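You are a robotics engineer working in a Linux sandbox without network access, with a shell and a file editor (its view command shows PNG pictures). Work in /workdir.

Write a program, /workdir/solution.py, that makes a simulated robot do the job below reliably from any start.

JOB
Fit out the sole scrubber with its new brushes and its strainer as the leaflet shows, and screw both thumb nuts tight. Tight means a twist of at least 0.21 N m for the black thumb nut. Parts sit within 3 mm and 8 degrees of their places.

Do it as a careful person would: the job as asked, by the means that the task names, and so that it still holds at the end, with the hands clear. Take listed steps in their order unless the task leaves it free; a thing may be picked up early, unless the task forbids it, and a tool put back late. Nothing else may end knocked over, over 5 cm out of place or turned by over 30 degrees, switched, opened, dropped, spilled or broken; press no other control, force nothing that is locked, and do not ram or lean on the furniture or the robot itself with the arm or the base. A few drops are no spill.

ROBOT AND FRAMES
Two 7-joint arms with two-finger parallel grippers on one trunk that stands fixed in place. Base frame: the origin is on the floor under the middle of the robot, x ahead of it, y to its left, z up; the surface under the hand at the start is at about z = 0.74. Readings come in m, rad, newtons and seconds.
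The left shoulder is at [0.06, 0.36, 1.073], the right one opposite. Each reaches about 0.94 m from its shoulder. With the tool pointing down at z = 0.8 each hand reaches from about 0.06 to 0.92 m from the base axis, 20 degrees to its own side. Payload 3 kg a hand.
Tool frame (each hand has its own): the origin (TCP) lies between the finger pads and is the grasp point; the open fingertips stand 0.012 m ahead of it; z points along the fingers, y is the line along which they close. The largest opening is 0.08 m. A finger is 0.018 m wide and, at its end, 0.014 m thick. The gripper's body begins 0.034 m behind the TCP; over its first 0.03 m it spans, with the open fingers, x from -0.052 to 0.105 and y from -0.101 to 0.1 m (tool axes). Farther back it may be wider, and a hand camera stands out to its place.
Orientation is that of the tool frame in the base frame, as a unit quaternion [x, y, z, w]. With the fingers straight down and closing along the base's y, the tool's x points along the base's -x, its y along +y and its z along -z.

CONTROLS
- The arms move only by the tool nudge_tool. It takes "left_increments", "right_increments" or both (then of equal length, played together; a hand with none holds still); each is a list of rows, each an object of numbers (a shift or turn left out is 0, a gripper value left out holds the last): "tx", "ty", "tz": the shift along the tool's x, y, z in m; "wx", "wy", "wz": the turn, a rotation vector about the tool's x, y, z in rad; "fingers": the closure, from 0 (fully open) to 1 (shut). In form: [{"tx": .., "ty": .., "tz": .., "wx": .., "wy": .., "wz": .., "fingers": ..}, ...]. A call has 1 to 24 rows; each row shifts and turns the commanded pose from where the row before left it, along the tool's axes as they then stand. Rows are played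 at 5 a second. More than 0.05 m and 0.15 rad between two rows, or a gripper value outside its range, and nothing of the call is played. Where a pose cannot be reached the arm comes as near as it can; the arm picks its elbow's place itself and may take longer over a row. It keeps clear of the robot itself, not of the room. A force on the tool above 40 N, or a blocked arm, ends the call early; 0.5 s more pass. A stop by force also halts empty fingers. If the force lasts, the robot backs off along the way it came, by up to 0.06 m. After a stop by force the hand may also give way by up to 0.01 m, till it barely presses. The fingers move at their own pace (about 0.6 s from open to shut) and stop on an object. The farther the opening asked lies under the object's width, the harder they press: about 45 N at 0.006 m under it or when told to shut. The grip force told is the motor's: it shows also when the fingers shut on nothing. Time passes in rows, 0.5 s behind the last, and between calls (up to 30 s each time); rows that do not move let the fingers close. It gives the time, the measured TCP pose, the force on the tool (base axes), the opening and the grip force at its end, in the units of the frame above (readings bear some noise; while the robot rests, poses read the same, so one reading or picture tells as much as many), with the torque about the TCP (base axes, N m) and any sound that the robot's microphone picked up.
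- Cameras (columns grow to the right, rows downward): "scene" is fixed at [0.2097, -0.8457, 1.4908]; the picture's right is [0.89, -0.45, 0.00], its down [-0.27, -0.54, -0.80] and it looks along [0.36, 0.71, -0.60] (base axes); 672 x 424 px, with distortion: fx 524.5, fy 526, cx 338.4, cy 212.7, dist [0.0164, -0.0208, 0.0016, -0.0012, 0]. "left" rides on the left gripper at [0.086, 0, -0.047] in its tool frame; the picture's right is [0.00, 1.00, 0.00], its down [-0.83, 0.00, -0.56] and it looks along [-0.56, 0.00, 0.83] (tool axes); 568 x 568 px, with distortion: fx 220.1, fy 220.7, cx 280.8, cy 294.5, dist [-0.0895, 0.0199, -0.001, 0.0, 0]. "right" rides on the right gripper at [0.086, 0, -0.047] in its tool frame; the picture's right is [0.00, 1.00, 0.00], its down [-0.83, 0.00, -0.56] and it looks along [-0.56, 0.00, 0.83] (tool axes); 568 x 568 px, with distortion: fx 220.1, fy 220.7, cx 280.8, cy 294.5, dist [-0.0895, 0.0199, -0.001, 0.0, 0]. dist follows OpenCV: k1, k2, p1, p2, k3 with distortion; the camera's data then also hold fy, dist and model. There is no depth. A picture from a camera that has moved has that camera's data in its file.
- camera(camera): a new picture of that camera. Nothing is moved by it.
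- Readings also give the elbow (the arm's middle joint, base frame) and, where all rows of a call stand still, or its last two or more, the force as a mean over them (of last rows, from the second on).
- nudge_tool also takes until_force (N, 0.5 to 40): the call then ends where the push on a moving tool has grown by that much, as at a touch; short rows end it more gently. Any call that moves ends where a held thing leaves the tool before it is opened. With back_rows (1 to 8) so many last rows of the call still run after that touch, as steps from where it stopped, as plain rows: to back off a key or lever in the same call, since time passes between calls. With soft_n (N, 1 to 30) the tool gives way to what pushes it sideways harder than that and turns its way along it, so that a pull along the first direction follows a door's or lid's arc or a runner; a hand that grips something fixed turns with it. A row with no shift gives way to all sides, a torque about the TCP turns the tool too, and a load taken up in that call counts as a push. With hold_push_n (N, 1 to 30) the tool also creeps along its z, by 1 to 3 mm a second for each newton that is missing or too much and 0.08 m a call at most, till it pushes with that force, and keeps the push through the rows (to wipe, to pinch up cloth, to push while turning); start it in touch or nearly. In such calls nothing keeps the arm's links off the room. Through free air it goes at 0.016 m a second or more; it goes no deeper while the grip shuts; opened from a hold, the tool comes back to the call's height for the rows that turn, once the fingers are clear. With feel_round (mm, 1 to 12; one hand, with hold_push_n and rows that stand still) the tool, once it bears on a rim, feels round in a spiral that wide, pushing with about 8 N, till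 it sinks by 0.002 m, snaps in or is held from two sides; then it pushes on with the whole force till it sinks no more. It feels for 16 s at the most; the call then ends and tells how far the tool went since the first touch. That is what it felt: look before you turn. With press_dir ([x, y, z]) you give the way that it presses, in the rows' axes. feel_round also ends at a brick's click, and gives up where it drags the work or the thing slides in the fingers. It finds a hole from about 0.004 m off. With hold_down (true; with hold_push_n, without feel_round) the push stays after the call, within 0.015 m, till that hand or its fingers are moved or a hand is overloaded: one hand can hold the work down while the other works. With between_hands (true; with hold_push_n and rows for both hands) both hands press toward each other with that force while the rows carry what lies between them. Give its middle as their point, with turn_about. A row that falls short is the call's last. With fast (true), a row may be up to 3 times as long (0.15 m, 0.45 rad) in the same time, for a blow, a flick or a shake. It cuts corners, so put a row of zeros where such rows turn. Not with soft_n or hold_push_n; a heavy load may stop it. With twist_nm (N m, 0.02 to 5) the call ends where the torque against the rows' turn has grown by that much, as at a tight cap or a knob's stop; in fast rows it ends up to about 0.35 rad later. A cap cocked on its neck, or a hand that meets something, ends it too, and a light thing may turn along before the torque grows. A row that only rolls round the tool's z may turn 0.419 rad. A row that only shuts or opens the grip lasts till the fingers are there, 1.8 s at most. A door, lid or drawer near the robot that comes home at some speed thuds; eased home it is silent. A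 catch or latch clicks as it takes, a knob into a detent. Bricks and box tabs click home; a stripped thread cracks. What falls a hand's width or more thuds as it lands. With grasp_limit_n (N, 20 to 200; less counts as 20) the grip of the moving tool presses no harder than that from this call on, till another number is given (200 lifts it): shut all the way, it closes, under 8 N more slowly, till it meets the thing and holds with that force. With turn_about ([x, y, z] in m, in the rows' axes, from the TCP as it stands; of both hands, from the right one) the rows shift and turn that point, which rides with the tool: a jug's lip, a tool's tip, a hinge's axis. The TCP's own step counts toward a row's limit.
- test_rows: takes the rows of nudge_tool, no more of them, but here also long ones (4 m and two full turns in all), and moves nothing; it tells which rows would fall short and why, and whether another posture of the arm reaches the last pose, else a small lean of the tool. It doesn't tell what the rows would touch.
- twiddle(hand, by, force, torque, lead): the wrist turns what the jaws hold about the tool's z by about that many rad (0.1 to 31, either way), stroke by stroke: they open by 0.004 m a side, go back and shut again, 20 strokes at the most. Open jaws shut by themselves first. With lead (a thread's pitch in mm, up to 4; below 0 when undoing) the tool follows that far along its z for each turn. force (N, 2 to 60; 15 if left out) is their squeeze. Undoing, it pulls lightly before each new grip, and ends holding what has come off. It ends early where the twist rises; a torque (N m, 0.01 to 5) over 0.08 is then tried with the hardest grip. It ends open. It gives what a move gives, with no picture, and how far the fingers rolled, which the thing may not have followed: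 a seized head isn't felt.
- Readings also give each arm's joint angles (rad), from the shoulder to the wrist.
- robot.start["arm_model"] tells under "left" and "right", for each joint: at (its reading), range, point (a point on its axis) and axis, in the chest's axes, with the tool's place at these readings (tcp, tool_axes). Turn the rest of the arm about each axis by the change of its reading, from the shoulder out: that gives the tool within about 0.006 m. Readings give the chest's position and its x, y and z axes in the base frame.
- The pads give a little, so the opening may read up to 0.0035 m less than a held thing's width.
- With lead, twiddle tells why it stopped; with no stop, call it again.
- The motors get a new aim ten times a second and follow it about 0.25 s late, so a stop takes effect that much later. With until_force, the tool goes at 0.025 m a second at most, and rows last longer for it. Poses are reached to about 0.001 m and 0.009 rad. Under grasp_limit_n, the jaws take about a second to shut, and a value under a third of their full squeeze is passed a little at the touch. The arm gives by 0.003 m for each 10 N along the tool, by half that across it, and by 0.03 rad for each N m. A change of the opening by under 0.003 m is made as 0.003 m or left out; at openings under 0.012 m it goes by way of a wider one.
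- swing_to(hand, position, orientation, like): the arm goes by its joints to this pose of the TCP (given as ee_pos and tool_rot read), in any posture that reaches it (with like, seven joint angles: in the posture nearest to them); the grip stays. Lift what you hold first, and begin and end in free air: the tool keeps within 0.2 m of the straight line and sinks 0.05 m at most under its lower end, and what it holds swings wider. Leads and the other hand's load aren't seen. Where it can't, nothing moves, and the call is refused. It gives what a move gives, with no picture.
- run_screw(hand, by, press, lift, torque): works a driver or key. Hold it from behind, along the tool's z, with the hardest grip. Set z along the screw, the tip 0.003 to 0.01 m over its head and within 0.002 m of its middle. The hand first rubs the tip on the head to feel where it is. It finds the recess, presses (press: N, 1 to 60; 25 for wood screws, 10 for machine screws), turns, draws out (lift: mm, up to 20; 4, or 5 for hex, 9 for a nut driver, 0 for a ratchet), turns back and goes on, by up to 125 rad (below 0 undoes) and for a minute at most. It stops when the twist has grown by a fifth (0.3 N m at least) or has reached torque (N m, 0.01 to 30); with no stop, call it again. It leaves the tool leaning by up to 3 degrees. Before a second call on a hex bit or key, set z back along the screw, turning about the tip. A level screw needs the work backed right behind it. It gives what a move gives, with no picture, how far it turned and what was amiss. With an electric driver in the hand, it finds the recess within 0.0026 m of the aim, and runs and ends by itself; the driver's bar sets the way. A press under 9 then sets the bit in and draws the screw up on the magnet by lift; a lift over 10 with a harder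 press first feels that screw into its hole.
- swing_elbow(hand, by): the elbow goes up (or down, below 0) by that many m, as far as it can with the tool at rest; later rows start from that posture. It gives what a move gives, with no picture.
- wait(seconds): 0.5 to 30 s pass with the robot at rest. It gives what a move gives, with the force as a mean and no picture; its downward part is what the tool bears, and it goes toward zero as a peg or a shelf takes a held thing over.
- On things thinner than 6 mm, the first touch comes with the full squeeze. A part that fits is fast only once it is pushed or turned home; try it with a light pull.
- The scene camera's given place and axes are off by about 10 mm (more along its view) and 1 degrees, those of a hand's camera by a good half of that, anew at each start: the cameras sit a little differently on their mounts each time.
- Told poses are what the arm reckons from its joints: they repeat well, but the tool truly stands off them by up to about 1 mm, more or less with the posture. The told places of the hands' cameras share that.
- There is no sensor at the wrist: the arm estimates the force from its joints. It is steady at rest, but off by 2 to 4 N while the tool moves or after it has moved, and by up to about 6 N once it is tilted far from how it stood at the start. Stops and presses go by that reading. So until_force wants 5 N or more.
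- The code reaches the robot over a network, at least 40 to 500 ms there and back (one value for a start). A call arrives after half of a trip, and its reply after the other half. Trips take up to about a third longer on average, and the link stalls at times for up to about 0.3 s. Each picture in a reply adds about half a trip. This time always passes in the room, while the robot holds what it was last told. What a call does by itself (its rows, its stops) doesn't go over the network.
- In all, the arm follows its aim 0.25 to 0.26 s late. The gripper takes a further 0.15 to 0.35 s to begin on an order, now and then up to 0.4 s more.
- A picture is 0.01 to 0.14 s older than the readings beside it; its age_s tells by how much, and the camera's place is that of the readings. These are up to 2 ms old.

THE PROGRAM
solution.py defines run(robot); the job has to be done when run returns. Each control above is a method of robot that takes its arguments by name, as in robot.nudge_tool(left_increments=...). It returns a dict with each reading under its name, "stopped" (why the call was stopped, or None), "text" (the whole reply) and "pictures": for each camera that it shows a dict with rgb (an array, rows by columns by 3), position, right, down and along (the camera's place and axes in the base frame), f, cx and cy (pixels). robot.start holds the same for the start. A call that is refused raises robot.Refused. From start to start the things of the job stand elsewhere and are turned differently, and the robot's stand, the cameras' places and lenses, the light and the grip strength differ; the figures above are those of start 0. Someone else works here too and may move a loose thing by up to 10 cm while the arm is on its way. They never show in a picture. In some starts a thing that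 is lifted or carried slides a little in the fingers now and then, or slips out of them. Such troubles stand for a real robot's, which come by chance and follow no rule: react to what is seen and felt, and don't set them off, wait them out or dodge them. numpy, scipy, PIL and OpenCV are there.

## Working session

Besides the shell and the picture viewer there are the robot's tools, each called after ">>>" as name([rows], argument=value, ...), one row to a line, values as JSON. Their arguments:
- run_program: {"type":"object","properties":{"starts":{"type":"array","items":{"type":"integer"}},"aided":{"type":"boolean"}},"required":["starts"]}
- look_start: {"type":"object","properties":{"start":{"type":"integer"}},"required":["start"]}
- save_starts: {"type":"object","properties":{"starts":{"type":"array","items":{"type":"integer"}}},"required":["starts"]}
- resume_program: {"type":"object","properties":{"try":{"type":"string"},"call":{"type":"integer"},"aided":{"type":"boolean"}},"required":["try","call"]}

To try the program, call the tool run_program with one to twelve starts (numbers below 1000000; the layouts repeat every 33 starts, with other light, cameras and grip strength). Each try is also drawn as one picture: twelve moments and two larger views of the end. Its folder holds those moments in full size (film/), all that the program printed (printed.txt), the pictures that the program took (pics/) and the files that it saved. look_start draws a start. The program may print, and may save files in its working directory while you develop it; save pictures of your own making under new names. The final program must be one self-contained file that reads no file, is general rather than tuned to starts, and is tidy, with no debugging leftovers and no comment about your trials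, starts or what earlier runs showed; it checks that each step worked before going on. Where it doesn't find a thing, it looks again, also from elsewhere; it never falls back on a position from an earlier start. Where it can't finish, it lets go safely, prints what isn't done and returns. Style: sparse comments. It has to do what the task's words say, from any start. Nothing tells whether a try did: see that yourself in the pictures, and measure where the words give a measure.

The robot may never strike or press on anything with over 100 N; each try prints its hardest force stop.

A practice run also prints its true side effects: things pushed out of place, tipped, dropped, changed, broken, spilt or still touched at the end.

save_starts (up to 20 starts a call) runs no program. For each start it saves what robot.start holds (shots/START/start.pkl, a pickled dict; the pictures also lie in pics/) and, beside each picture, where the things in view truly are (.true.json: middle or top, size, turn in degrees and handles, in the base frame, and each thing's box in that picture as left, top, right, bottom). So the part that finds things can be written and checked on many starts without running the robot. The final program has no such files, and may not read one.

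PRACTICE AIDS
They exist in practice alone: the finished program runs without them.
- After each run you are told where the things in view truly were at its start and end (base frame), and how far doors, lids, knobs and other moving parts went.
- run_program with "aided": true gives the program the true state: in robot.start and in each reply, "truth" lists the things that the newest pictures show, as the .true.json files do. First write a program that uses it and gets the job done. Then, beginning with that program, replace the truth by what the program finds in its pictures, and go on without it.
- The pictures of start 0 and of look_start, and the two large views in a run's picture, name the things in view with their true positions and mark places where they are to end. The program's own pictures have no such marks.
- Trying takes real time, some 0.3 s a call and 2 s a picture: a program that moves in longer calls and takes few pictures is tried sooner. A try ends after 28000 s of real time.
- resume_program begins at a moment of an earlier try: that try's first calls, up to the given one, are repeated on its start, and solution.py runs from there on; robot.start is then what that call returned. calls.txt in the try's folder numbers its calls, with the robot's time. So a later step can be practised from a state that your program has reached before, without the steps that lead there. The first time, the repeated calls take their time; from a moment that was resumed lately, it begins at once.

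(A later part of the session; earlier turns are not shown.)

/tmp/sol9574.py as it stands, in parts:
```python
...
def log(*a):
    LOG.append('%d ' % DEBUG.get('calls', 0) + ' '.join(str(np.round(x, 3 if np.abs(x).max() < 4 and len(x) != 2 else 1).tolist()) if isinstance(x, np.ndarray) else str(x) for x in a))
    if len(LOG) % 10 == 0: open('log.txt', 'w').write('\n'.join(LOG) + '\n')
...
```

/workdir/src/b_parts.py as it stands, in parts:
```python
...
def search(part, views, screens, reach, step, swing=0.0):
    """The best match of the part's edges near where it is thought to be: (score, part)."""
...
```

>>> run_program(starts=[136,143,144,145,146,147,148,149,150,151,152,153])

```text
start 136: the program ran to its end; ended at 1340 s after 624 calls; force stops 0; side effects: none; picture: runs/035_start136/film.png
truly, at the start (base frame, m): splash disc middle [0.613, 0.389, 0.747], turned 78.0 degrees; black brush ring middle [0.463, 0.53, 0.75], turned 56.0 degrees; orange spacer middle [0.685, 0.306, 0.747], turned -121.0 degrees; blue brush ring middle [0.778, 0.156, 0.75], turned -138.0 degrees; orange spacer middle [0.618, 0.322, 0.747], turned 26.0 degrees; white brush ring middle [0.537, 0.288, 0.75], turned -142.0 degrees; clamp flange middle [0.605, 0.48, 0.746], turned 67.0 degrees; red strip brush middle [0.762, 0.292, 0.757], turned 148.0 degrees; splash disc middle [0.555, -0.304, 0.747], turned 97.0 degrees; black brush ring middle [0.666, -0.242, 0.75], turned -16.0 degrees; orange spacer middle [0.481, -0.274, 0.747], turned -44.0 degrees; blue brush ring middle [0.621, -0.464, 0.75], turned -72.0 degrees; orange spacer middle [0.747, -0.303, 0.747], turned 45.0 degrees; white brush ring middle [0.464, -0.037, 0.75], turned 26.0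 degrees; clamp flange middle [0.744, -0.211, 0.746], turned 45.0 degrees; red strip brush middle [0.444, 0.09, 0.757], turned -175.0 degrees
truly, at the end (base frame, m): splash disc middle [0.635, 0.132, 0.797], turned 66.0 degrees; black brush ring middle [0.635, 0.132, 0.814], turned 35.0 degrees; blue brush ring middle [0.635, 0.132, 0.848], turned -158.0 degrees; white brush ring middle [0.635, 0.132, 0.882], turned -132.0 degrees; clamp flange middle [0.635, 0.132, 0.898], turned 57.0 degrees; red strip brush middle [0.636, 0.074, 0.796], turned 90.0 degrees; splash disc middle [0.635, -0.032, 0.797], turned 107.0 degrees; black brush ring middle [0.634, -0.032, 0.814], turned -1.0 degrees; blue brush ring middle [0.635, -0.032, 0.848], turned -66.0 degrees; white brush ring middle [0.635, -0.032, 0.882], turned 26.0 degrees; clamp flange middle [0.635, -0.032, 0.898], turned 55.0 degrees; red strip brush middle [0.636, 0.025, 0.796], turned 90.0 degrees; drain strainer middle [0.557, 0.049, 0.794], turned 104.0 degrees; black thumb nut middle [0.635, 0.132, 0.914], turned -9.0 degrees; black thumb nut middle [0.635, -0.032, 0.914], turned -56.0 degrees

start 143: the program ran to its end; ended at 1652 s after 616 calls; force stops 0; side effects: none; picture: runs/035_start143/film.png
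truly, at the start (base frame, m): splash disc middle [0.565, 0.183, 0.747], turned -176.0 degrees; black brush ring middle [0.56, 0.289, 0.75], turned -148.0 degrees; orange spacer middle [0.804, 0.238, 0.747], turned -63.0 degrees; blue brush ring middle [0.48, 0.126, 0.75], turned -172.0 degrees; orange spacer middle [0.795, 0.181, 0.747], turned -179.0 degrees; white brush ring middle [0.373, 0.245, 0.75], turned 77.0 degrees; clamp flange middle [0.4, 0.114, 0.746], turned 2.0 degrees; red strip brush middle [0.683, 0.23, 0.757], turned 172.0 degrees; splash disc middle [0.428, -0.065, 0.747], turned -42.0 degrees; black brush ring middle [0.788, -0.197, 0.75], turned -62.0 degrees; orange spacer middle [0.689, -0.229, 0.747], turned -80.0 degrees; blue brush ring middle [0.596, -0.44, 0.75], turned -163.0 degrees; orange spacer middle [0.403, -0.428, 0.747], turned -113.0 degrees; white brush ring middle [0.713, -0.317, 0.75], turned 156.0 degrees; clamp flange middle [0.483, -0.237, 0.746], turned -72.0 degrees; red strip brush middle [0.836, -0.311, 0.757], turned -27.0 degrees
truly, at the end (base frame, m): splash disc middle [0.635, 0.033, 0.797], turned 154.0 degrees; black brush ring middle [0.634, 0.032, 0.814], turned -158.0 degrees; blue brush ring middle [0.635, 0.032, 0.848], turned -173.0 degrees; orange spacer middle [0.635, -0.132, 0.831], turned 171.0 degrees; white brush ring middle [0.635, 0.033, 0.882], turned 66.0 degrees; clamp flange middle [0.635, 0.032, 0.898], turned 2.0 degrees; red strip brush middle [0.636, -0.024, 0.796], turned 90.0 degrees; splash disc middle [0.635, -0.132, 0.797], turned -42.0 degrees; black brush ring middle [0.636, -0.132, 0.814], turned -52.0 degrees; orange spacer middle [0.635, -0.132, 0.865], turned -150.0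 degrees; blue brush ring middle [0.635, -0.132, 0.848], turned -154.0 degrees; white brush ring middle [0.636, -0.132, 0.882], turned 166.0 degrees; clamp flange middle [0.635, -0.132, 0.898], turned -62.0 degrees; red strip brush middle [0.635, -0.074, 0.796], turned -90.0 degrees; drain strainer middle [0.556, -0.05, 0.794], turned -29.0 degrees; black thumb nut middle [0.635, 0.032, 0.914], turned -104.0 degrees

start 144: the program ran to its end; ended at 1530 s after 599 calls; force stops 0; side effects: none; picture: runs/035_start144/film.png
truly, at the start (base frame, m): splash disc middle [0.601, 0.499, 0.747], turned -91.0 degrees; black brush ring middle [0.705, 0.422, 0.75], turned -6.0 degrees; orange spacer middle [0.697, 0.506, 0.747], turned -59.0 degrees; blue brush ring middle [0.361, 0.362, 0.75], turned 161.0 degrees; orange spacer middle [0.488, 0.2, 0.747], turned 71.0 degrees; white brush ring middle [0.408, 0.25, 0.75], turned 124.0 degrees; clamp flange middle [0.454, 0.521, 0.746], turned 42.0 degrees; red strip brush middle [0.752, 0.194, 0.757], turned -88.0 degrees; splash disc middle [0.62, -0.073, 0.747], turned -2.0 degrees; black brush ring middle [0.519, -0.362, 0.75], turned 118.0 degrees; orange spacer middle [0.694, -0.097, 0.747], turned -50.0 degrees; blue brush ring middle [0.468, -0.135, 0.75], turned 136.0 degrees; orange spacer middle [0.695, -0.198, 0.747], turned -25.0 degrees; white brush ring middle [0.918, -0.228, 0.75], turned 140.0 degrees; clamp flange middle [0.784, -0.154, 0.746], turned 140.0 degrees; red strip brush middle [0.759, -0.023, 0.757], turned -89.0 degrees
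truly, at the end (base frame, m): splash disc middle [0.635, 0.068, 0.797], turned -114.0 degrees; black brush ring middle [0.635, 0.232, 0.814], turned -7.0 degrees; orange spacer middle [0.635, 0.232, 0.831], turned -60.0 degrees; blue brush ring middle [0.636, 0.233, 0.848], turned 162.0 degrees; orange spacer middle [0.635, 0.232, 0.865], turned 63.0 degrees; white brush ring middle [0.635, 0.068, 0.882], turned 114.0 degrees; clamp flange middle [0.635, 0.232, 0.898], turned 36.0 degrees; red strip brush middle [0.636, 0.175, 0.796], turned -90.0 degrees; splash disc middle [0.635, 0.232, 0.797], turned 46.0 degrees; black brush ring middle [0.635, 0.068, 0.814], turned 127.0 degrees; orange spacer middle [0.634, 0.068, 0.865], turned -51.0 degrees; blue brush ring middle [0.635, 0.068, 0.848], turned 151.0 degrees; orange spacer middle [0.635, 0.069, 0.831], turned -17.0 degrees; white brush ring middle [0.635, 0.233, 0.882], turned 142.0 degrees; clamp flange middle [0.635, 0.068, 0.898], turned 152.0 degrees; red strip brush middle [0.634, 0.125, 0.796], turned -90.0 degrees

start 145: the program ran to its end; ended at 1269 s after 584 calls; force stops 0; side effects: none; picture: runs/035_start145/film.png
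truly, at the start (base frame, m): splash disc middle [0.389, 0.096, 0.747], turned -148.0 degrees; black brush ring middle [0.583, 0.184, 0.75], turned -55.0 degrees; orange spacer middle [0.533, 0.34, 0.747], turned -177.0 degrees; blue brush ring middle [0.711, 0.27, 0.75], turned -89.0 degrees; orange spacer middle [0.668, 0.439, 0.747], turned -136.0 degrees; white brush ring middle [0.439, 0.322, 0.75], turned -57.0 degrees; clamp flange middle [0.674, 0.145, 0.746], turned 178.0 degrees; red strip brush middle [0.776, -0.005, 0.757], turned 20.0 degrees; splash disc middle [0.759, -0.413, 0.747], turned 113.0 degrees; black brush ring middle [0.588, -0.302, 0.75], turned 110.0 degrees; orange spacer middle [0.679, -0.311, 0.747], turned -79.0 degrees; blue brush ring middle [0.449, -0.032, 0.75], turned 117.0 degrees; orange spacer middle [0.84, -0.104, 0.747], turned -138.0 degrees; white brush ring middle [0.627, -0.528, 0.75], turned 60.0 degrees; clamp flange middle [0.447, -0.203, 0.746], turned 148.0 degrees; red strip brush middle [0.746, -0.192, 0.757], turned 170.0 degrees
truly, at the end (base frame, m): splash disc middle [0.635, 0.032, 0.797], turned -149.0 degrees; black brush ring middle [0.635, 0.033, 0.814], turned -75.0 degrees; blue brush ring middle [0.635, 0.033, 0.848], turned -99.0 degrees; white brush ring middle [0.635, 0.033, 0.882], turned -67.0 degrees; clamp flange middle [0.635, 0.033, 0.898], turned -112.0 degrees; red strip brush middle [0.636, -0.024, 0.796], turned 90.0 degrees; splash disc middle [0.635, -0.132, 0.797], turned 120.0 degrees; black brush ring middle [0.635, -0.131, 0.814], turned 120.0 degrees; orange spacer middle [0.636, -0.132, 0.831], turned -69.0 degrees; blue brush ring middle [0.636, -0.132, 0.848], turned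 117.0 degrees; orange spacer middle [0.635, -0.132, 0.865], turned -147.0 degrees; white brush ring middle [0.635, -0.132, 0.882], turned 70.0 degrees; clamp flange middle [0.635, -0.132, 0.898], turned 148.0 degrees; red strip brush middle [0.634, -0.075, 0.796], turned 90.0 degrees; drain strainer middle [0.557, -0.05, 0.794], turned -100.0 degrees; black thumb nut middle [0.635, 0.032, 0.914], turned 96.0 degrees

start 146: the program ran to its end; ended at 1345 s after 636 calls; force stops 0; side effects: none; picture: runs/035_start146/film.png
truly, at the start (base frame, m): splash disc middle [0.407, 0.464, 0.747], turned 107.0 degrees; black brush ring middle [0.664, 0.607, 0.75], turned 17.0 degrees; orange spacer middle [0.629, 0.393, 0.747], turned -34.0 degrees; blue brush ring middle [0.812, 0.545, 0.75], turned -9.0 degrees; orange spacer middle [0.677, 0.519, 0.747], turned 22.0 degrees; white brush ring middle [0.769, 0.252, 0.75], turned -41.0 degrees; clamp flange middle [0.505, 0.35, 0.746], turned -154.0 degrees; red strip brush middle [0.724, 0.375, 0.757], turned 175.0 degrees; splash disc middle [0.731, 0.159, 0.747], turned 4.0 degrees; black brush ring middle [0.846, -0.135, 0.75], turned 144.0 degrees; orange spacer middle [0.795, -0.247, 0.747], turned 93.0 degrees; blue brush ring middle [0.535, -0.171, 0.75], turned -147.0 degrees; orange spacer middle [0.733, -0.28, 0.747], turned 57.0 degrees; white brush ring middle [0.401, -0.014, 0.75], turned 159.0 degrees; clamp flange middle [0.652, -0.131, 0.746], turned 57.0 degrees; red strip brush middle [0.772, -0.013, 0.757], turned 23.0 degrees
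truly, at the end (base frame, m): splash disc middle [0.635, 0.068, 0.797], turned 99.0 degrees; black brush ring middle [0.635, 0.231, 0.814], turned 7.0 degrees; blue brush ring middle [0.635, 0.232, 0.848], turned -9.0 degrees; white brush ring middle [0.635, 0.232, 0.882], turned -20.0 degrees; clamp flange middle [0.635, 0.231, 0.898], turned -144.0 degrees; red strip brush middle [0.636, 0.175, 0.796], turned 90.0 degrees; splash disc middle [0.635, 0.232, 0.797], turned 6.0 degrees; black brush ring middle [0.635, 0.068, 0.814], turned 147.0 degrees; blue brush ring middle [0.635, 0.068, 0.848], turned -148.0 degrees; white brush ring middle [0.635, 0.068, 0.882], turned 159.0 degrees; clamp flange middle [0.635, 0.068, 0.898], turned 57.0 degrees; red strip brush middle [0.636, 0.125, 0.796], turned 90.0 degrees; drain strainer middle [0.557, 0.149, 0.794], turned 12.0 degrees; black thumb nut middle [0.635, 0.232, 0.914], turned -155.0 degrees; black thumb nut middle [0.635, 0.068, 0.914], turned 105.0 degrees; wheeled truck middle [0.63, -0.875, 0.782], turned 90.0 degrees

start 147: the program ran to its end; ended at 1212 s after 558 calls; force stops 0; side effects: none; picture: runs/035_start147/film.png
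truly, at the start (base frame, m): splash disc middle [0.624, 0.251, 0.747], turned 8.0 degrees; black brush ring middle [0.481, 0.2, 0.75], turned 29.0 degrees; orange spacer middle [0.746, 0.131, 0.747], turned 74.0 degrees; blue brush ring middle [0.884, 0.404, 0.75], turned 53.0 degrees; orange spacer middle [0.509, 0.113, 0.747], turned -77.0 degrees; white brush ring middle [0.512, 0.312, 0.75], turned 7.0 degrees; clamp flange middle [0.711, 0.348, 0.746], turned 134.0 degrees; red strip brush middle [0.889, 0.494, 0.757], turned 82.0 degrees; splash disc middle [0.497, -0.107, 0.747], turned 63.0 degrees; black brush ring middle [0.859, -0.216, 0.75], turned 21.0 degrees; orange spacer middle [0.759, 0.053, 0.747], turned 160.0 degrees; blue brush ring middle [0.491, -0.273, 0.75], turned 54.0 degrees; orange spacer middle [0.616, -0.154, 0.747], turned -63.0 degrees; white brush ring middle [0.744, -0.198, 0.75], turned 104.0 degrees; clamp flange middle [0.663, -0.283, 0.746], turned 3.0 degrees; red strip brush middle [0.779, -0.068, 0.757], turned -63.0 degrees
truly, at the end (base frame, m): splash disc middle [0.635, 0.132, 0.797], turned 63.0 degrees; black brush ring middle [0.635, 0.132, 0.814], turned 7.0 degrees; blue brush ring middle [0.635, 0.132, 0.848], turned 43.0 degrees; white brush ring middle [0.635, 0.132, 0.882], turned -3.0 degrees; clamp flange middle [0.635, 0.132, 0.898], turned 125.0 degrees; red strip brush middle [0.634, 0.076, 0.796], turned 90.0 degrees; splash disc middle [0.635, -0.032, 0.797], turned 75.0 degrees; black brush ring middle [0.635, -0.032, 0.814], turned 11.0 degrees; blue brush ring middle [0.635, -0.032, 0.848], turned 64.0 degrees; white brush ring middle [0.635, -0.032, 0.882], turned 114.0 degrees; clamp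 flange middle [0.635, -0.032, 0.898], turned 9.0 degrees; red strip brush middle [0.634, 0.025, 0.796], turned -89.0 degrees; drain strainer middle [0.558, 0.05, 0.794], turned -87.0 degrees; black thumb nut middle [0.635, 0.132, 0.914], turned -29.0 degrees; black thumb nut middle [0.635, -0.032, 0.914], turned 168.0 degrees

start 148: the program ran to its end; ended at 1565 s after 641 calls; force stops 0; side effects: none; picture: runs/035_start148/film.png
truly, at the start (base frame, m): splash disc middle [0.608, 0.411, 0.747], turned 17.0 degrees; black brush ring middle [0.491, 0.354, 0.75], turned -80.0 degrees; orange spacer middle [0.741, 0.132, 0.747], turned 160.0 degrees; blue brush ring middle [0.728, 0.229, 0.75], turned -100.0 degrees; orange spacer middle [0.914, 0.305, 0.747], turned -2.0 degrees; white brush ring middle [0.41, -0.026, 0.75], turned -67.0 degrees; clamp flange middle [0.372, 0.198, 0.746], turned -48.0 degrees; red strip brush middle [0.599, 0.234, 0.757], turned -106.0 degrees; splash disc middle [0.787, -0.316, 0.747], turned -164.0 degrees; black brush ring middle [0.59, -0.199, 0.75], turned 78.0 degrees; orange spacer middle [0.664, -0.433, 0.747], turned 176.0 degrees; blue brush ring middle [0.405, -0.405, 0.75], turned -122.0 degrees; orange spacer middle [0.373, -0.137, 0.747], turned 119.0 degrees; white brush ring middle [0.584, -0.423, 0.75], turned 107.0 degrees; clamp flange middle [0.509, -0.294, 0.746], turned -52.0 degrees; red strip brush middle [0.782, -0.14, 0.757], turned -34.0 degrees
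truly, at the end (base frame, m): splash disc middle [0.635, 0.082, 0.797], turned 14.0 degrees; black brush ring middle [0.635, 0.081, 0.814], turned -85.0 degrees; blue brush ring middle [0.635, 0.081, 0.848], turned -119.0 degrees; orange spacer middle [0.635, -0.082, 0.865], turned 8.0 degrees; white brush ring middle [0.636, 0.082, 0.882], turned -67.0 degrees; clamp flange middle [0.635, -0.082, 0.898], turned -48.0 degrees; red strip brush middle [0.636, 0.025, 0.796], turned -90.0 degrees; splash disc middle [0.635, -0.082, 0.797], turned -153.0 degrees; black brush ring middle [0.635, -0.082, 0.814], turned 28.0 degrees; blue brush ring middle [0.635, -0.082, 0.848], turned -112.0 degrees; orange spacer middle [0.635, -0.082, 0.831], turned 118.0 degrees; white brush ring middle [0.636, -0.082, 0.882], turned 116.0 degrees; clamp flange middle [0.635, 0.082, 0.898], turned -41.0 degrees; red strip brush middle [0.635, -0.025, 0.796], turned -91.0 degrees; drain strainer middle [0.558, 0.0, 0.794], turned 168.0 degrees; black thumb nut middle [0.635, 0.082, 0.914], turned -61.0 degrees

start 149: the program ran to its end; ended at 1335 s after 630 calls; force stops 1, the hardest at 40 N; side effects: none; picture: runs/035_start149/film.png
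truly, at the start (base frame, m): splash disc middle [0.473, 0.023, 0.747], turned -156.0 degrees; black brush ring middle [0.859, 0.389, 0.75], turned -29.0 degrees; orange spacer middle [0.737, 0.366, 0.747], turned -20.0 degrees; blue brush ring middle [0.77, 0.256, 0.75], turned -53.0 degrees; orange spacer middle [0.51, 0.317, 0.747], turned -159.0 degrees; white brush ring middle [0.615, 0.39, 0.75], turned 98.0 degrees; clamp flange middle [0.377, 0.377, 0.746], turned 169.0 degrees; red strip brush middle [0.758, 0.086, 0.757], turned -41.0 degrees; splash disc middle [0.476, -0.071, 0.747], turned -12.0 degrees; black brush ring middle [0.779, -0.187, 0.75], turned 61.0 degrees; orange spacer middle [0.711, -0.205, 0.747], turned 30.0 degrees; blue brush ring middle [0.596, -0.149, 0.75], turned -57.0 degrees; orange spacer middle [0.39, -0.282, 0.747], turned -59.0 degrees; white brush ring middle [0.651, -0.355, 0.75], turned -17.0 degrees; clamp flange middle [0.447, -0.211, 0.746], turned -31.0 degrees; red strip brush middle [0.759, -0.042, 0.757], turned -77.0 degrees
truly, at the end (base frame, m): splash disc middle [0.635, 0.182, 0.797], turned -153.0 degrees; black brush ring middle [0.635, 0.182, 0.814], turned -15.0 degrees; blue brush ring middle [0.635, 0.183, 0.848], turned -52.0 degrees; white brush ring middle [0.635, 0.182, 0.882], turned 98.0 degrees; clamp flange middle [0.635, 0.182, 0.898], turned 170.0 degrees; red strip brush middle [0.636, 0.125, 0.796], turned -90.0 degrees; splash disc middle [0.635, 0.018, 0.797], turned -9.0 degrees; black brush ring middle [0.635, 0.019, 0.814], turned 71.0 degrees; blue brush ring middle [0.635, 0.018, 0.848], turned -58.0 degrees; white brush ring middle [0.635, 0.018, 0.882], turned -4.0 degrees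; clamp flange middle [0.635, 0.018, 0.898], turned -26.0 degrees; red strip brush middle [0.636, 0.075, 0.796], turned 90.0 degrees; drain strainer middle [0.556, 0.1, 0.794], turned -147.0 degrees; black thumb nut middle [0.635, 0.182, 0.914], turned -3.0 degrees; black thumb nut middle [0.635, 0.018, 0.914], turned 43.0 degrees; wheeled truck middle [0.63, -0.925, 0.782], turned 90.0 degrees

start 150: the program ran to its end; ended at 1434 s after 643 calls; force stops 0; side effects: none; picture: runs/035_start150/film.png
truly, at the start (base frame, m): splash disc middle [0.496, -0.088, 0.747], turned 64.0 degrees; black brush ring middle [0.512, 0.499, 0.75], turned -16.0 degrees; orange spacer middle [0.832, 0.3, 0.747], turned 73.0 degrees; blue brush ring middle [0.583, 0.343, 0.75], turned -135.0 degrees; orange spacer middle [0.742, 0.096, 0.747], turned -104.0 degrees; white brush ring middle [0.769, 0.011, 0.75], turned -53.0 degrees; clamp flange middle [0.823, 0.522, 0.746], turned 157.0 degrees; red strip brush middle [0.416, 0.184, 0.757], turned 153.0 degrees; splash disc middle [0.356, -0.169, 0.747], turned 55.0 degrees; black brush ring middle [0.783, -0.433, 0.75], turned 77.0 degrees; orange spacer middle [0.472, -0.173, 0.747], turned 90.0 degrees; blue brush ring middle [0.59, -0.212, 0.75], turned 107.0 degrees; orange spacer middle [0.724, -0.11, 0.747], turned 97.0 degrees; white brush ring middle [0.689, -0.236, 0.75], turned -159.0 degrees; clamp flange middle [0.54, -0.466, 0.746], turned 87.0 degrees; red strip brush middle [0.814, -0.275, 0.757], turned 74.0 degrees
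truly, at the end (base frame, m): splash disc middle [0.635, -0.032, 0.797], turned 64.0 degrees; black brush ring middle [0.635, 0.132, 0.814], turned -20.0 degrees; blue brush ring middle [0.635, 0.132, 0.848], turned -145.0 degrees; white brush ring middle [0.635, 0.133, 0.882], turned -103.0 degrees; clamp flange middle [0.635, 0.132, 0.898], turned 147.0 degrees; red strip brush middle [0.636, 0.075, 0.796], turned 90.0 degrees; splash disc middle [0.635, 0.133, 0.797], turned 63.0 degrees; black brush ring middle [0.635, -0.031, 0.814], turned 87.0 degrees; blue brush ring middle [0.635, -0.032, 0.848], turned 117.0 degrees; white brush ring middle [0.635, -0.031, 0.882], turned -150.0 degrees; clamp flange middle [0.635, -0.032, 0.898], turned 97.0 degrees; red strip brush middle [0.634, 0.025, 0.796], turned 90.0 degrees; drain strainer middle [0.557, 0.051, 0.794], turned -41.0 degrees; black thumb nut middle [0.635, 0.132, 0.914], turned 5.0 degrees; black thumb nut middle [0.635, -0.032, 0.914], turned -4.0 degrees

start 151: the program ran to its end; ended at 1373 s after 593 calls; force stops 0; side effects: none; picture: runs/035_start151/film.png
truly, at the start (base frame, m): splash disc middle [0.476, 0.246, 0.747], turned 23.0 degrees; black brush ring middle [0.776, 0.252, 0.75], turned -45.0 degrees; orange spacer middle [0.378, 0.335, 0.747], turned -167.0 degrees; blue brush ring middle [0.472, 0.135, 0.75], turned 142.0 degrees; orange spacer middle [0.525, 0.442, 0.747], turned -111.0 degrees; white brush ring middle [0.866, 0.425, 0.75], turned -155.0 degrees; clamp flange middle [0.378, 0.092, 0.746], turned 93.0 degrees; red strip brush middle [0.647, 0.319, 0.757], turned 28.0 degrees; splash disc middle [0.708, -0.383, 0.747], turned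 -88.0 degrees; black brush ring middle [0.723, -0.226, 0.75], turned 114.0 degrees; orange spacer middle [0.753, -0.001, 0.747], turned 20.0 degrees; blue brush ring middle [0.504, -0.126, 0.75], turned 35.0 degrees; orange spacer middle [0.706, -0.157, 0.747], turned -176.0 degrees; white brush ring middle [0.831, -0.219, 0.75], turned -130.0 degrees; clamp flange middle [0.534, -0.367, 0.746], turned -38.0 degrees; red strip brush middle [0.785, 0.086, 0.757], turned -143.0 degrees
truly, at the end (base frame, m): splash disc middle [0.635, 0.132, 0.797], turned 11.0 degrees; black brush ring middle [0.635, 0.132, 0.814], turned -55.0 degrees; blue brush ring middle [0.635, 0.133, 0.848], turned 142.0 degrees; white brush ring middle [0.635, 0.133, 0.882], turned -164.0 degrees; clamp flange middle [0.635, 0.133, 0.898], turned 94.0 degrees; red strip brush middle [0.636, 0.075, 0.796], turned 91.0 degrees; splash disc middle [0.635, -0.032, 0.797], turned -80.0 degrees; black brush ring middle [0.635, -0.032, 0.814], turned 145.0 degrees; blue brush ring middle [0.635, -0.032, 0.848], turned 34.0 degrees; white brush ring middle [0.635, -0.032, 0.882], turned -130.0 degrees; clamp flange middle [0.635, -0.032, 0.898], turned -27.0 degrees; red strip brush middle [0.636, 0.025, 0.796], turned -90.0 degrees; drain strainer middle [0.557, 0.05, 0.794], turned 35.0 degrees; black thumb nut middle [0.635, 0.132, 0.914], turned 106.0 degrees; black thumb nut middle [0.635, -0.032, 0.914], turned -140.0 degrees

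start 152: the program ran to its end; ended at 1276 s after 578 calls; force stops 0; side effects: none; picture: runs/035_start152/film.png
truly, at the start (base frame, m): splash disc middle [0.539, 0.137, 0.747], turned -52.0 degrees; black brush ring middle [0.864, 0.358, 0.75], turned 13.0 degrees; orange spacer middle [0.521, -0.046, 0.747], turned -117.0 degrees; blue brush ring middle [0.847, 0.032, 0.75], turned 5.0 degrees; orange spacer middle [0.693, 0.202, 0.747], turned -110.0 degrees; white brush ring middle [0.464, 0.326, 0.75], turned 130.0 degrees; clamp flange middle [0.852, 0.149, 0.746], turned -79.0 degrees; red strip brush middle [0.755, 0.296, 0.757], turned 171.0 degrees; splash disc middle [0.832, -0.311, 0.747], turned -107.0 degrees; black brush ring middle [0.498, -0.186, 0.75], turned 26.0 degrees; orange spacer middle [0.482, -0.095, 0.747], turned -12.0 degrees; blue brush ring middle [0.842, -0.22, 0.75], turned -83.0 degrees; orange spacer middle [0.724, -0.433, 0.747], turned 124.0 degrees; white brush ring middle [0.757, -0.524, 0.75], turned 138.0 degrees; clamp flange middle [0.66, -0.26, 0.746], turned 124.0 degrees; red strip brush middle [0.817, -0.108, 0.757], turned 26.0 degrees
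truly, at the end (base frame, m): splash disc middle [0.685, 0.032, 0.797], turned -51.0 degrees; black brush ring middle [0.685, 0.032, 0.814], turned 3.0 degrees; blue brush ring middle [0.685, 0.032, 0.848], turned -23.0 degrees; white brush ring middle [0.685, 0.032, 0.882], turned 120.0 degrees; clamp flange middle [0.685, 0.033, 0.898], turned -58.0 degrees; red strip brush middle [0.686, -0.025, 0.796], turned 90.0 degrees; splash disc middle [0.684, -0.132, 0.797], turned -103.0 degrees; black brush ring middle [0.685, -0.132, 0.814], turned 16.0 degrees; orange spacer middle [0.685, -0.132, 0.865], turned -22.0 degrees; blue brush ring middle [0.685, -0.132, 0.848], turned -124.0 degrees; orange spacer middle [0.685, -0.132, 0.831], turned 119.0 degrees; white brush ring middle [0.685, -0.132, 0.882], turned 138.0 degrees; clamp flange middle [0.685, -0.132, 0.898], turned 65.0 degrees; red strip brush middle [0.686, -0.075, 0.796], turned -90.0 degrees; drain strainer middle [0.607, -0.051, 0.794], turned -78.0 degrees; black thumb nut middle [0.685, 0.032, 0.914], turned 115.0 degrees

start 153: the program ran to its end; ended at 1640 s after 757 calls; force stops 0; side effects: none; picture: runs/035_start153/film.png
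truly, at the start (base frame, m): splash disc middle [0.807, 0.02, 0.747], turned -59.0 degrees; black brush ring middle [0.69, 0.26, 0.75], turned -45.0 degrees; orange spacer middle [0.719, 0.465, 0.747], turned -90.0 degrees; blue brush ring middle [0.589, 0.472, 0.75], turned 51.0 degrees; orange spacer middle [0.857, 0.313, 0.747], turned 69.0 degrees; white brush ring middle [0.714, 0.163, 0.75], turned 64.0 degrees; clamp flange middle [0.576, 0.157, 0.746], turned -16.0 degrees; red strip brush middle [0.809, 0.132, 0.757], turned -6.0 degrees; splash disc middle [0.459, -0.004, 0.747], turned 23.0 degrees; black brush ring middle [0.635, -0.56, 0.75], turned -101.0 degrees; orange spacer middle [0.904, -0.287, 0.747], turned 14.0 degrees; blue brush ring middle [0.849, -0.46, 0.75], turned 125.0 degrees; orange spacer middle [0.725, -0.184, 0.747], turned -9.0 degrees; white brush ring middle [0.356, -0.396, 0.75], turned -32.0 degrees; clamp flange middle [0.726, -0.251, 0.746], turned 62.0 degrees; red strip brush middle [0.453, -0.181, 0.757], turned 148.0 degrees
truly, at the end (base frame, m): splash disc middle [0.635, 0.032, 0.797], turned -8.0 degrees; black brush ring middle [0.635, 0.033, 0.814], turned -55.0 degrees; blue brush ring middle [0.635, 0.032, 0.848], turned -143.0 degrees; orange spacer middle [0.635, -0.132, 0.831], turned 60.0 degrees; white brush ring middle [0.635, 0.032, 0.882], turned 34.0 degrees; clamp flange middle [0.635, 0.032, 0.898], turned 25.0 degrees; red strip brush middle [0.636, -0.025, 0.796], turned -90.0 degrees; splash disc middle [0.635, -0.132, 0.797], turned 23.0 degrees; black brush ring middle [0.635, -0.132, 0.814], turned -95.0 degrees; blue brush ring middle [0.635, -0.132, 0.848], turned 135.0 degrees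; orange spacer middle [0.635, -0.132, 0.865], turned -9.0 degrees; white brush ring middle [0.635, -0.132, 0.882], turned -22.0 degrees; clamp flange middle [0.635, -0.132, 0.898], turned 82.0 degrees; red strip brush middle [0.636, -0.075, 0.796], turned 90.0 degrees; drain strainer middle [0.557, -0.05, 0.794], turned 88.0 degrees; black thumb nut middle [0.635, 0.032, 0.914], turned -44.0 degrees
```

```bash
cd /workdir && python ev.py 035; grep -n -B6 -A8 "STOP.*force\|STOP.*40" runs/035_start149/log.txt | cut -c1-260
```

```text
== runs/035_start136 
77 strainer l12 (0.81,0.00) y-170 t30>30 r0 SURPRISE 0.31 [5.0, 0.2]; 
310 blue ring r0 (0.62,-0.46) y0 t0>0 r0 gap-56.0 MISHAP the fingers did not close on it; i i S10/10
== runs/035_start143 
102 red strip brush l1 (0.69,0.27) y82 t10>10 r0 peck 
182 splash disc r0 (0.56,0.18) y40 t0>0 r0 peck 
258 spacer l0 (0.80,0.24) y20 t0>0 r0 peck peck 
516 thumb nut l0 (0.70,0.33) y0 t0>0 r0 peck peck peck
== runs/035_start144 
S18/19 
423 white ring r7 (0.92,-0.23) y10 t-30>-30 r0 seated0.18/0.09 
496 thumb nut l0 (0.61,0.39) y30 t0>0 r0 MISHAP none is to be seen; i S1/1
== runs/035_start145 
100 red strip brush r3 (0.74,-0.23) y79 t-20>-20 r0 peck 
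532 thumb nut l0 (0.73,0.10) y-10 t10>10 r0 STAGE 
548 thumb nut l2 (0.77,0.12) y0 t0>0 r0 SURPRISE 0.54 [0.0, 3.1];
== runs/035_start146 
77 strainer l0 (0.46,0.11) y-10 t0>0 r0 gap-13.0 MISHAP the fingers did not close on it; i i i i S19/19 
264 black ring l0 (0.66,0.61) y10 t0>0 r0 peck 
292 black ring r1 (0.85,-0.14) y10 t-15>-15 r0 peck 
393 blue ring l0 (0.81,0.54) y0 t-5>-5 r0 peck 
471 white ring l0 (0.40,-0.01) y-10 t0>0 r0 SURPRISE 0.39 [-2.6, 0.9]; peck
== runs/035_start147 
180 splash disc l0 (0.62,0.25) y-60 t-5>-5 r0 peck
== runs/035_start148 
478 clamp flange r0 (0.37,0.20) y20 t0>0 r0 MISHAP it slipped from the fingers; i i i i i i S3/3 
596 thumb nut l0 (0.86,0.29) y-10 t-10>-10 r0 STAGE
== runs/035_start149 
77 strainer l0 (0.61,0.31) y-50 t-5>-5 r0 peck 
130 red strip brush r17 (0.73,-0.05) y13 t-20>-20 r0 MISHAP it slipped from the fingers; i S17/17 
236 splash disc l0 (0.47,0.02) y0 t0>0 r0 SURPRISE 0.67 [2.0, 2.0]; 
585 thumb nut r1 (0.86,-0.20) y10 t-15>-15 r0 STAGE
== runs/035_start150 
104 red strip brush r1 (0.43,0.21) y64 t10>10 r0 SURPRISE 0.66 [2.3, 2.0]; gap-29.2 MISHAP the fingers did not close on it; i i S18/18 
222 splash disc l0 (0.36,-0.17) y-20 t0>0 r0 SURPRISE 0.53 [-2.9, 0.2]; 
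403 blue ring r0 (0.59,-0.21) y0 t0>0 r0 peck
== runs/035_start151 
77 strainer l13 (0.81,-0.01) y-180 t35>35 r0 SURPRISE 0.33 [4.2, 4.0]; 
110 red strip brush l1 (0.67,0.29) y-61 t10>10 r0 peck 
138 red strip brush l0 (0.79,0.09) y-54 t-3>-3 r0 STAGE 
424 white ring r0 (0.83,-0.22) y10 t-5>-5 r0 peck
== runs/035_start152 
100 red strip brush l2 (0.76,0.33) y81 t5>5 r0 peck 
184 splash disc r0 (0.83,-0.31) y0 t-5>-5 r0 thud 
328 blue ring l11 (0.84,0.04) y-50 t-30>-30 r-8 STAGE 
345 blue ring l0 (0.74,0.18) y30 t0>0 r0 peck 
421 white ring r0 (0.76,-0.53) y0 t0>0 r0 seated0.19/0.08
== runs/035_start153 
125 red strip brush l7 (0.81,0.15) y84 t-5>-5 r-16 STAGE thud MISHAP it slipped from the fingers; i S17/17 
182 red strip brush l13 (0.44,0.15) y1 t10>10 r0 peck 
355 blue ring l0 (0.59,0.47) y0 t0>0 r0 thud MISHAP it slipped from the fingers; i i S10/10 
645 thumb nut r0 (0.42,-0.32) y0 t0>0 r0 gap-30.7 MISHAP the fingers did not close on it; i i S1/1 
702 thumb nut l0 (0.38,-0.23) y-20 t0>0 r0 peck peck peck peck
```

```bash
cd /workdir && grep -n "twiddle" runs/035_start149/log.txt | cut -c1-260; grep -v "^[0-9]*  *\(in\|look\|gap\|body\|seated\)" runs/035_start149/log.txt | grep -i "stop" | head; ls runs/035_start149; head -5 runs/035_start149/calls.txt
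```

```text
123:575  twiddle 0.15 None 19.897 [0.636, 0.182, 0.927] 0.0471
124:576  twiddle 0.15 None 15.708 [0.636, 0.182, 0.925] 0.0471
125:577  twiddle 0.15 the force on the tool passed its limit at 40 N (the readings are from after the stop); the commanded pose is now the measured one 3.63 [0.636, 0.182, 0.925] 0.0299
126:578  twiddle 0.15 the twist at the wrist rose to the torque asked for 0.0 [0.636, 0.182, 0.925] 0.046
127:579  twiddle 0.3 the twist at the wrist rose to the torque asked for 0.017 [0.636, 0.183, 0.925] 0.046
128:580  twiddle 0.3 the twist at the wrist rose to the torque asked for 0.017 [0.636, 0.182, 0.925] 0.046
139:620  twiddle 0.15 None 17.104 [0.635, 0.018, 0.925] 0.0471
140:621  twiddle 0.15 None 15.708 [0.635, 0.018, 0.922] 0.0471
141:622  twiddle 0.15 the twist at the wrist rose to the torque asked for 6.737 [0.635, 0.018, 0.922] 0.0463
142:623  twiddle 0.3 the twist at the wrist rose to the torque asked for 0.279 [0.635, 0.018, 0.922] 0.0481
143:624  twiddle 0.3 the twist at the wrist rose to the torque asked for 0.017 [0.635, 0.018, 0.922] 0.0471
141   STOP stopped in row 3 (right hand): the held thing left the tool; the commanded pose is now the measured one
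141   TRAVEL stopped in row 3 (right hand): the held thing left the tool; the commanded pose is now the measured one [0.731, -0.048, 0.862, 0.234, -0.352, -0.001] [0.605, 0.074, 0.98, 0.004, -0.349, 0.0]
577  twiddle 0.15 the force on the tool passed its limit at 40 N (the readings are from after the stop); the commanded pose is now the measured one 3.63 [0.636, 0.182, 0.925] 0.0299
calls.txt
film
film.png
log.txt
notes.pkl
pics
printed.txt
solution.py
1 3.4 s nudge_tool
2 5.6 s nudge_tool
3 6.7 s wait
4 6.8 s camera
5 9.9 s nudge_tool
```

View /workdir/runs/035_start149/film.png

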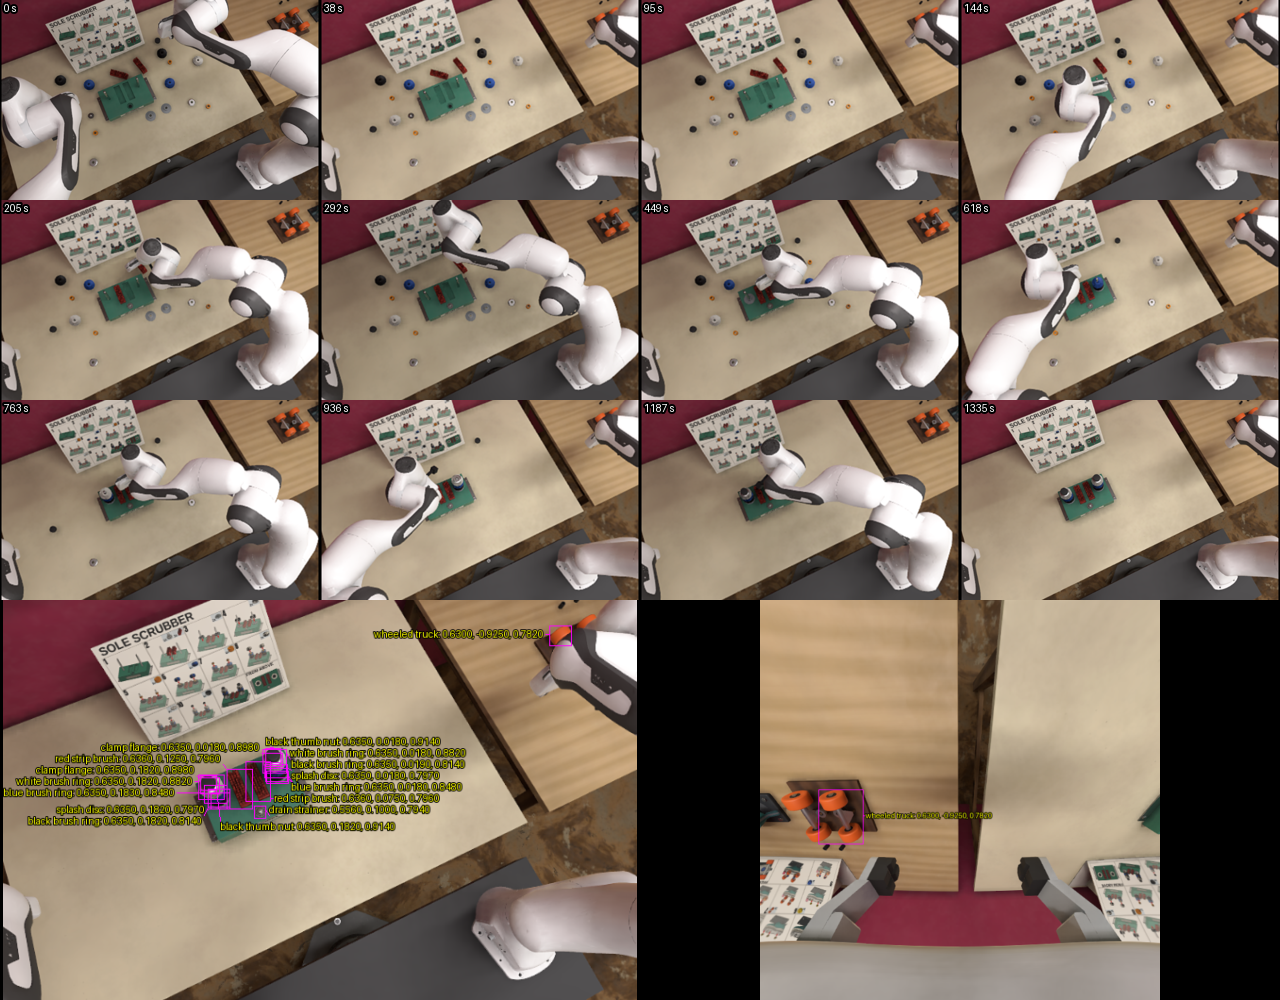

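```bash
cd /workdir && cat > ev3.py <<'E'
import sys,re,glob
for run in sorted(sum([glob.glob(f'runs/{a}*') for a in sys.argv[1:]],[])):
    o=[];tot=0
    for l in open(run+'/log.txt'):
        w=l.split()
        if w[1]=='twiddle':
            m=re.search(r'(-?[\d.]+) \[(.*)\] ([\d.]+)$',l.strip()); r=float(m.group(1)); tot+=r
            if w[2]!='0.15' or 'torque' in l or 'force' in l: o.append('%s:%.1f%s'%(w[2],tot,'T' if 'torque' in l else 'F' if 'force' in l else '-'))
        elif w[1]=='seated' and tot: o.append('seat%s |'%w[2]); tot=0
    print(run[5:],' '.join(o))
E
python ev3.py 035
```

```text
035_start136 0.15:39.5T 0.3:39.8T 0.3:39.8T seat0.52 | 0.15:38.8T 0.3:38.8T 0.3:39.1T seat0.53 |
035_start143 0.15:40.0T 0.3:40.5- 0.3:41.0- 0.3:41.5- 0.3:42.0- 0.3:42.0T 0.3:42.5- 0.15:42.5T 0.3:43.1- 0.3:43.1T 0.3:43.6- 0.3:44.1- 0.3:44.1T seat0.43 | 0.15:39.8T 0.3:40.4- 0.3:40.9- 0.3:41.4- 0.3:41.6T 0.3:42.1- 0.3:42.6- 0.15:42.6T 0.3:43.1- 0.3:43.4T 0.3:43.4T seat0.47 |
035_start144 0.15:39.5T 0.3:39.8T 0.3:39.8T seat0.57 | 0.15:39.5T 0.3:39.8T 0.3:39.8T seat0.49 |
035_start145 0.15:39.7T 0.3:39.7T 0.3:39.7T seat0.49 | 0.15:39.3T 0.3:39.5T 0.3:39.5T seat0.45 |
035_start146 0.15:39.5T 0.3:39.5T 0.3:39.8T seat0.44 | 0.15:39.5T 0.3:39.5T 0.3:39.6T seat0.44 |
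035_start147 0.15:38.8T 0.3:38.8T 0.3:38.8T seat0.53 | 0.15:39.5T 0.3:39.5T 0.3:39.5T seat0.45 |
035_start148 0.15:39.3T 0.3:39.8- 0.3:39.9T 0.3:39.9T seat0.49 | 0.15:39.5T 0.3:39.8T 0.3:39.8T seat0.45 |
035_start149 0.15:39.2F 0.15:39.2T 0.3:39.3T 0.3:39.3T seat0.54 | 0.15:39.5T 0.3:39.8T 0.3:39.8T seat0.50 |
035_start150 0.15:39.5T 0.3:39.5T 0.3:39.5T seat0.53 | 0.15:39.3T 0.3:39.5T 0.3:39.5T seat0.52 |
035_start151 0.15:39.1T 0.3:39.4T 0.3:39.4T seat0.46 | 0.15:39.7T 0.3:39.7T 0.3:39.7T seat0.47 |
035_start152 0.15:38.8T 0.3:38.8T 0.3:38.8T seat0.45 | 0.15:39.9T 0.3:39.9T 0.3:40.4- 0.3:40.4T seat0.48 |
035_start153 0.15:39.3T 0.3:39.5T 0.3:39.5T seat0.46 | 0.15:39.5T 0.3:40.0- 0.3:40.0T 0.3:40.0T seat0.49 |
```

```bash
cd /workdir && python - <<'E'
import glob,collections,numpy as np
D=collections.defaultdict(list); multi=[]
for run in sorted(glob.glob('runs/03[015]*')+glob.glob('runs/02[89]*')):
    kind=None; seq=[]
    for l in list(open(run+'/log.txt'))+['0 x Place']:
        w=l.split()
        if w[-1] in('Place','STAGE'):
            if seq: D[kind].append(seq[0])
            if len(seq)>1: multi.append((run,kind,seq))
            seq=[]; kind=' '.join(w[1:-15])
        elif w[1]=='seated': seq.append((float(w[2]),float(w[3])))
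for k,v in D.items():
    v=np.array(v); print(k,len(v),np.sort(v[:,0])[:8],np.median(v[:,0]),'margin',np.sort(v[:,0]-v[:,1])[:5].round(2))
print(multi)
E
grep -n -B8 -A3 "seated 0.18" runs/035_start144/log.txt | cut -c1-200
```

```text
strainer 56 [0.38 0.39 0.39 0.39 0.39 0.4  0.4  0.41] 0.45 margin [0.38 0.39 0.39 0.39 0.39]
red strip brush 112 [0.41 0.42 0.43 0.43 0.44 0.45 0.47 0.47] 0.61 margin [0.41 0.42 0.43 0.43 0.44]
splash disc 112 [0.42 0.44 0.45 0.45 0.46 0.46 0.47 0.47] 0.5 margin [0.05 0.08 0.08 0.08 0.09]
black ring 112 [0.23 0.25 0.26 0.26 0.27 0.27 0.27 0.27] 0.32 margin [0.1  0.1  0.11 0.12 0.12]
spacer 223 [0.42 0.43 0.43 0.43 0.43 0.44 0.45 0.45] 0.5 margin [0.01 0.06 0.07 0.07 0.07]
blue ring 112 [0.24 0.25 0.25 0.26 0.27 0.27 0.27 0.28] 0.32 margin [0.06 0.1  0.11 0.12 0.12]
white ring 110 [0.18 0.19 0.19 0.2  0.22 0.23 0.23 0.24] 0.28 margin [0.09 0.11 0.11 0.11 0.12]
clamp flange 110 [0.42 0.42 0.42 0.42 0.43 0.43 0.43 0.43] 0.47 margin [0.3  0.31 0.31 0.31 0.32]
thumb nut 109 [0.4  0.43 0.43 0.44 0.44 0.44 0.44 0.44] 0.49 margin [0.17 0.18 0.2  0.2  0.2 ]
[]
87-412  body [-0.4, 0.0] -0.0002 q [0.5, 0.6, 0.2, 1.4, -0.1, 1.1, 0.5] w 5
88-416  in [0.0, 0.0] [0.134, -0.296, 3.05] 24 [1.8, -0.6, -0.7]
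89-423  seated 0.25 0.08
90-423 white ring right 7.0 [0.918, -0.228, 0.757, 0.175, -0.524, 0.0] [0.635, 0.232, 0.892, 0.175, -0.524, 0.0] Place
91-426  look 0.34 [-0.4, 0.5] q [0.1, 1.1, 0.1, 1.0, -0.1, 0.5, 0.0] w 5
92-431  gap -0.6 [-0.9, -1.1, -1.141] 41.0
93-435  body [-0.3, 0.7] 0.0011 q [0.9, 0.8, -0.1, 1.2, -0.4, 0.7, 0.9] w 7
94-440  in [0.0, 0.0] [0.1, 0.1, 11.3] 24 [1.3, 1.3, 0.8]
95:447  seated 0.18 0.09
96-447 clamp flange left 0.0 [0.453, 0.521, 0.754, 0.175, 0.0, 0.0] [0.635, 0.232, 0.906, 0.0, 0.0, 0.0] Place
97-452  look 0.51 [0.5, -0.4] q [-1.0, 0.1, 0.6, 2.6, -0.1, 0.4, -0.1] w 9
98-457  gap -0.6 [-0.9, 0.4, 0.351] 40.7
```

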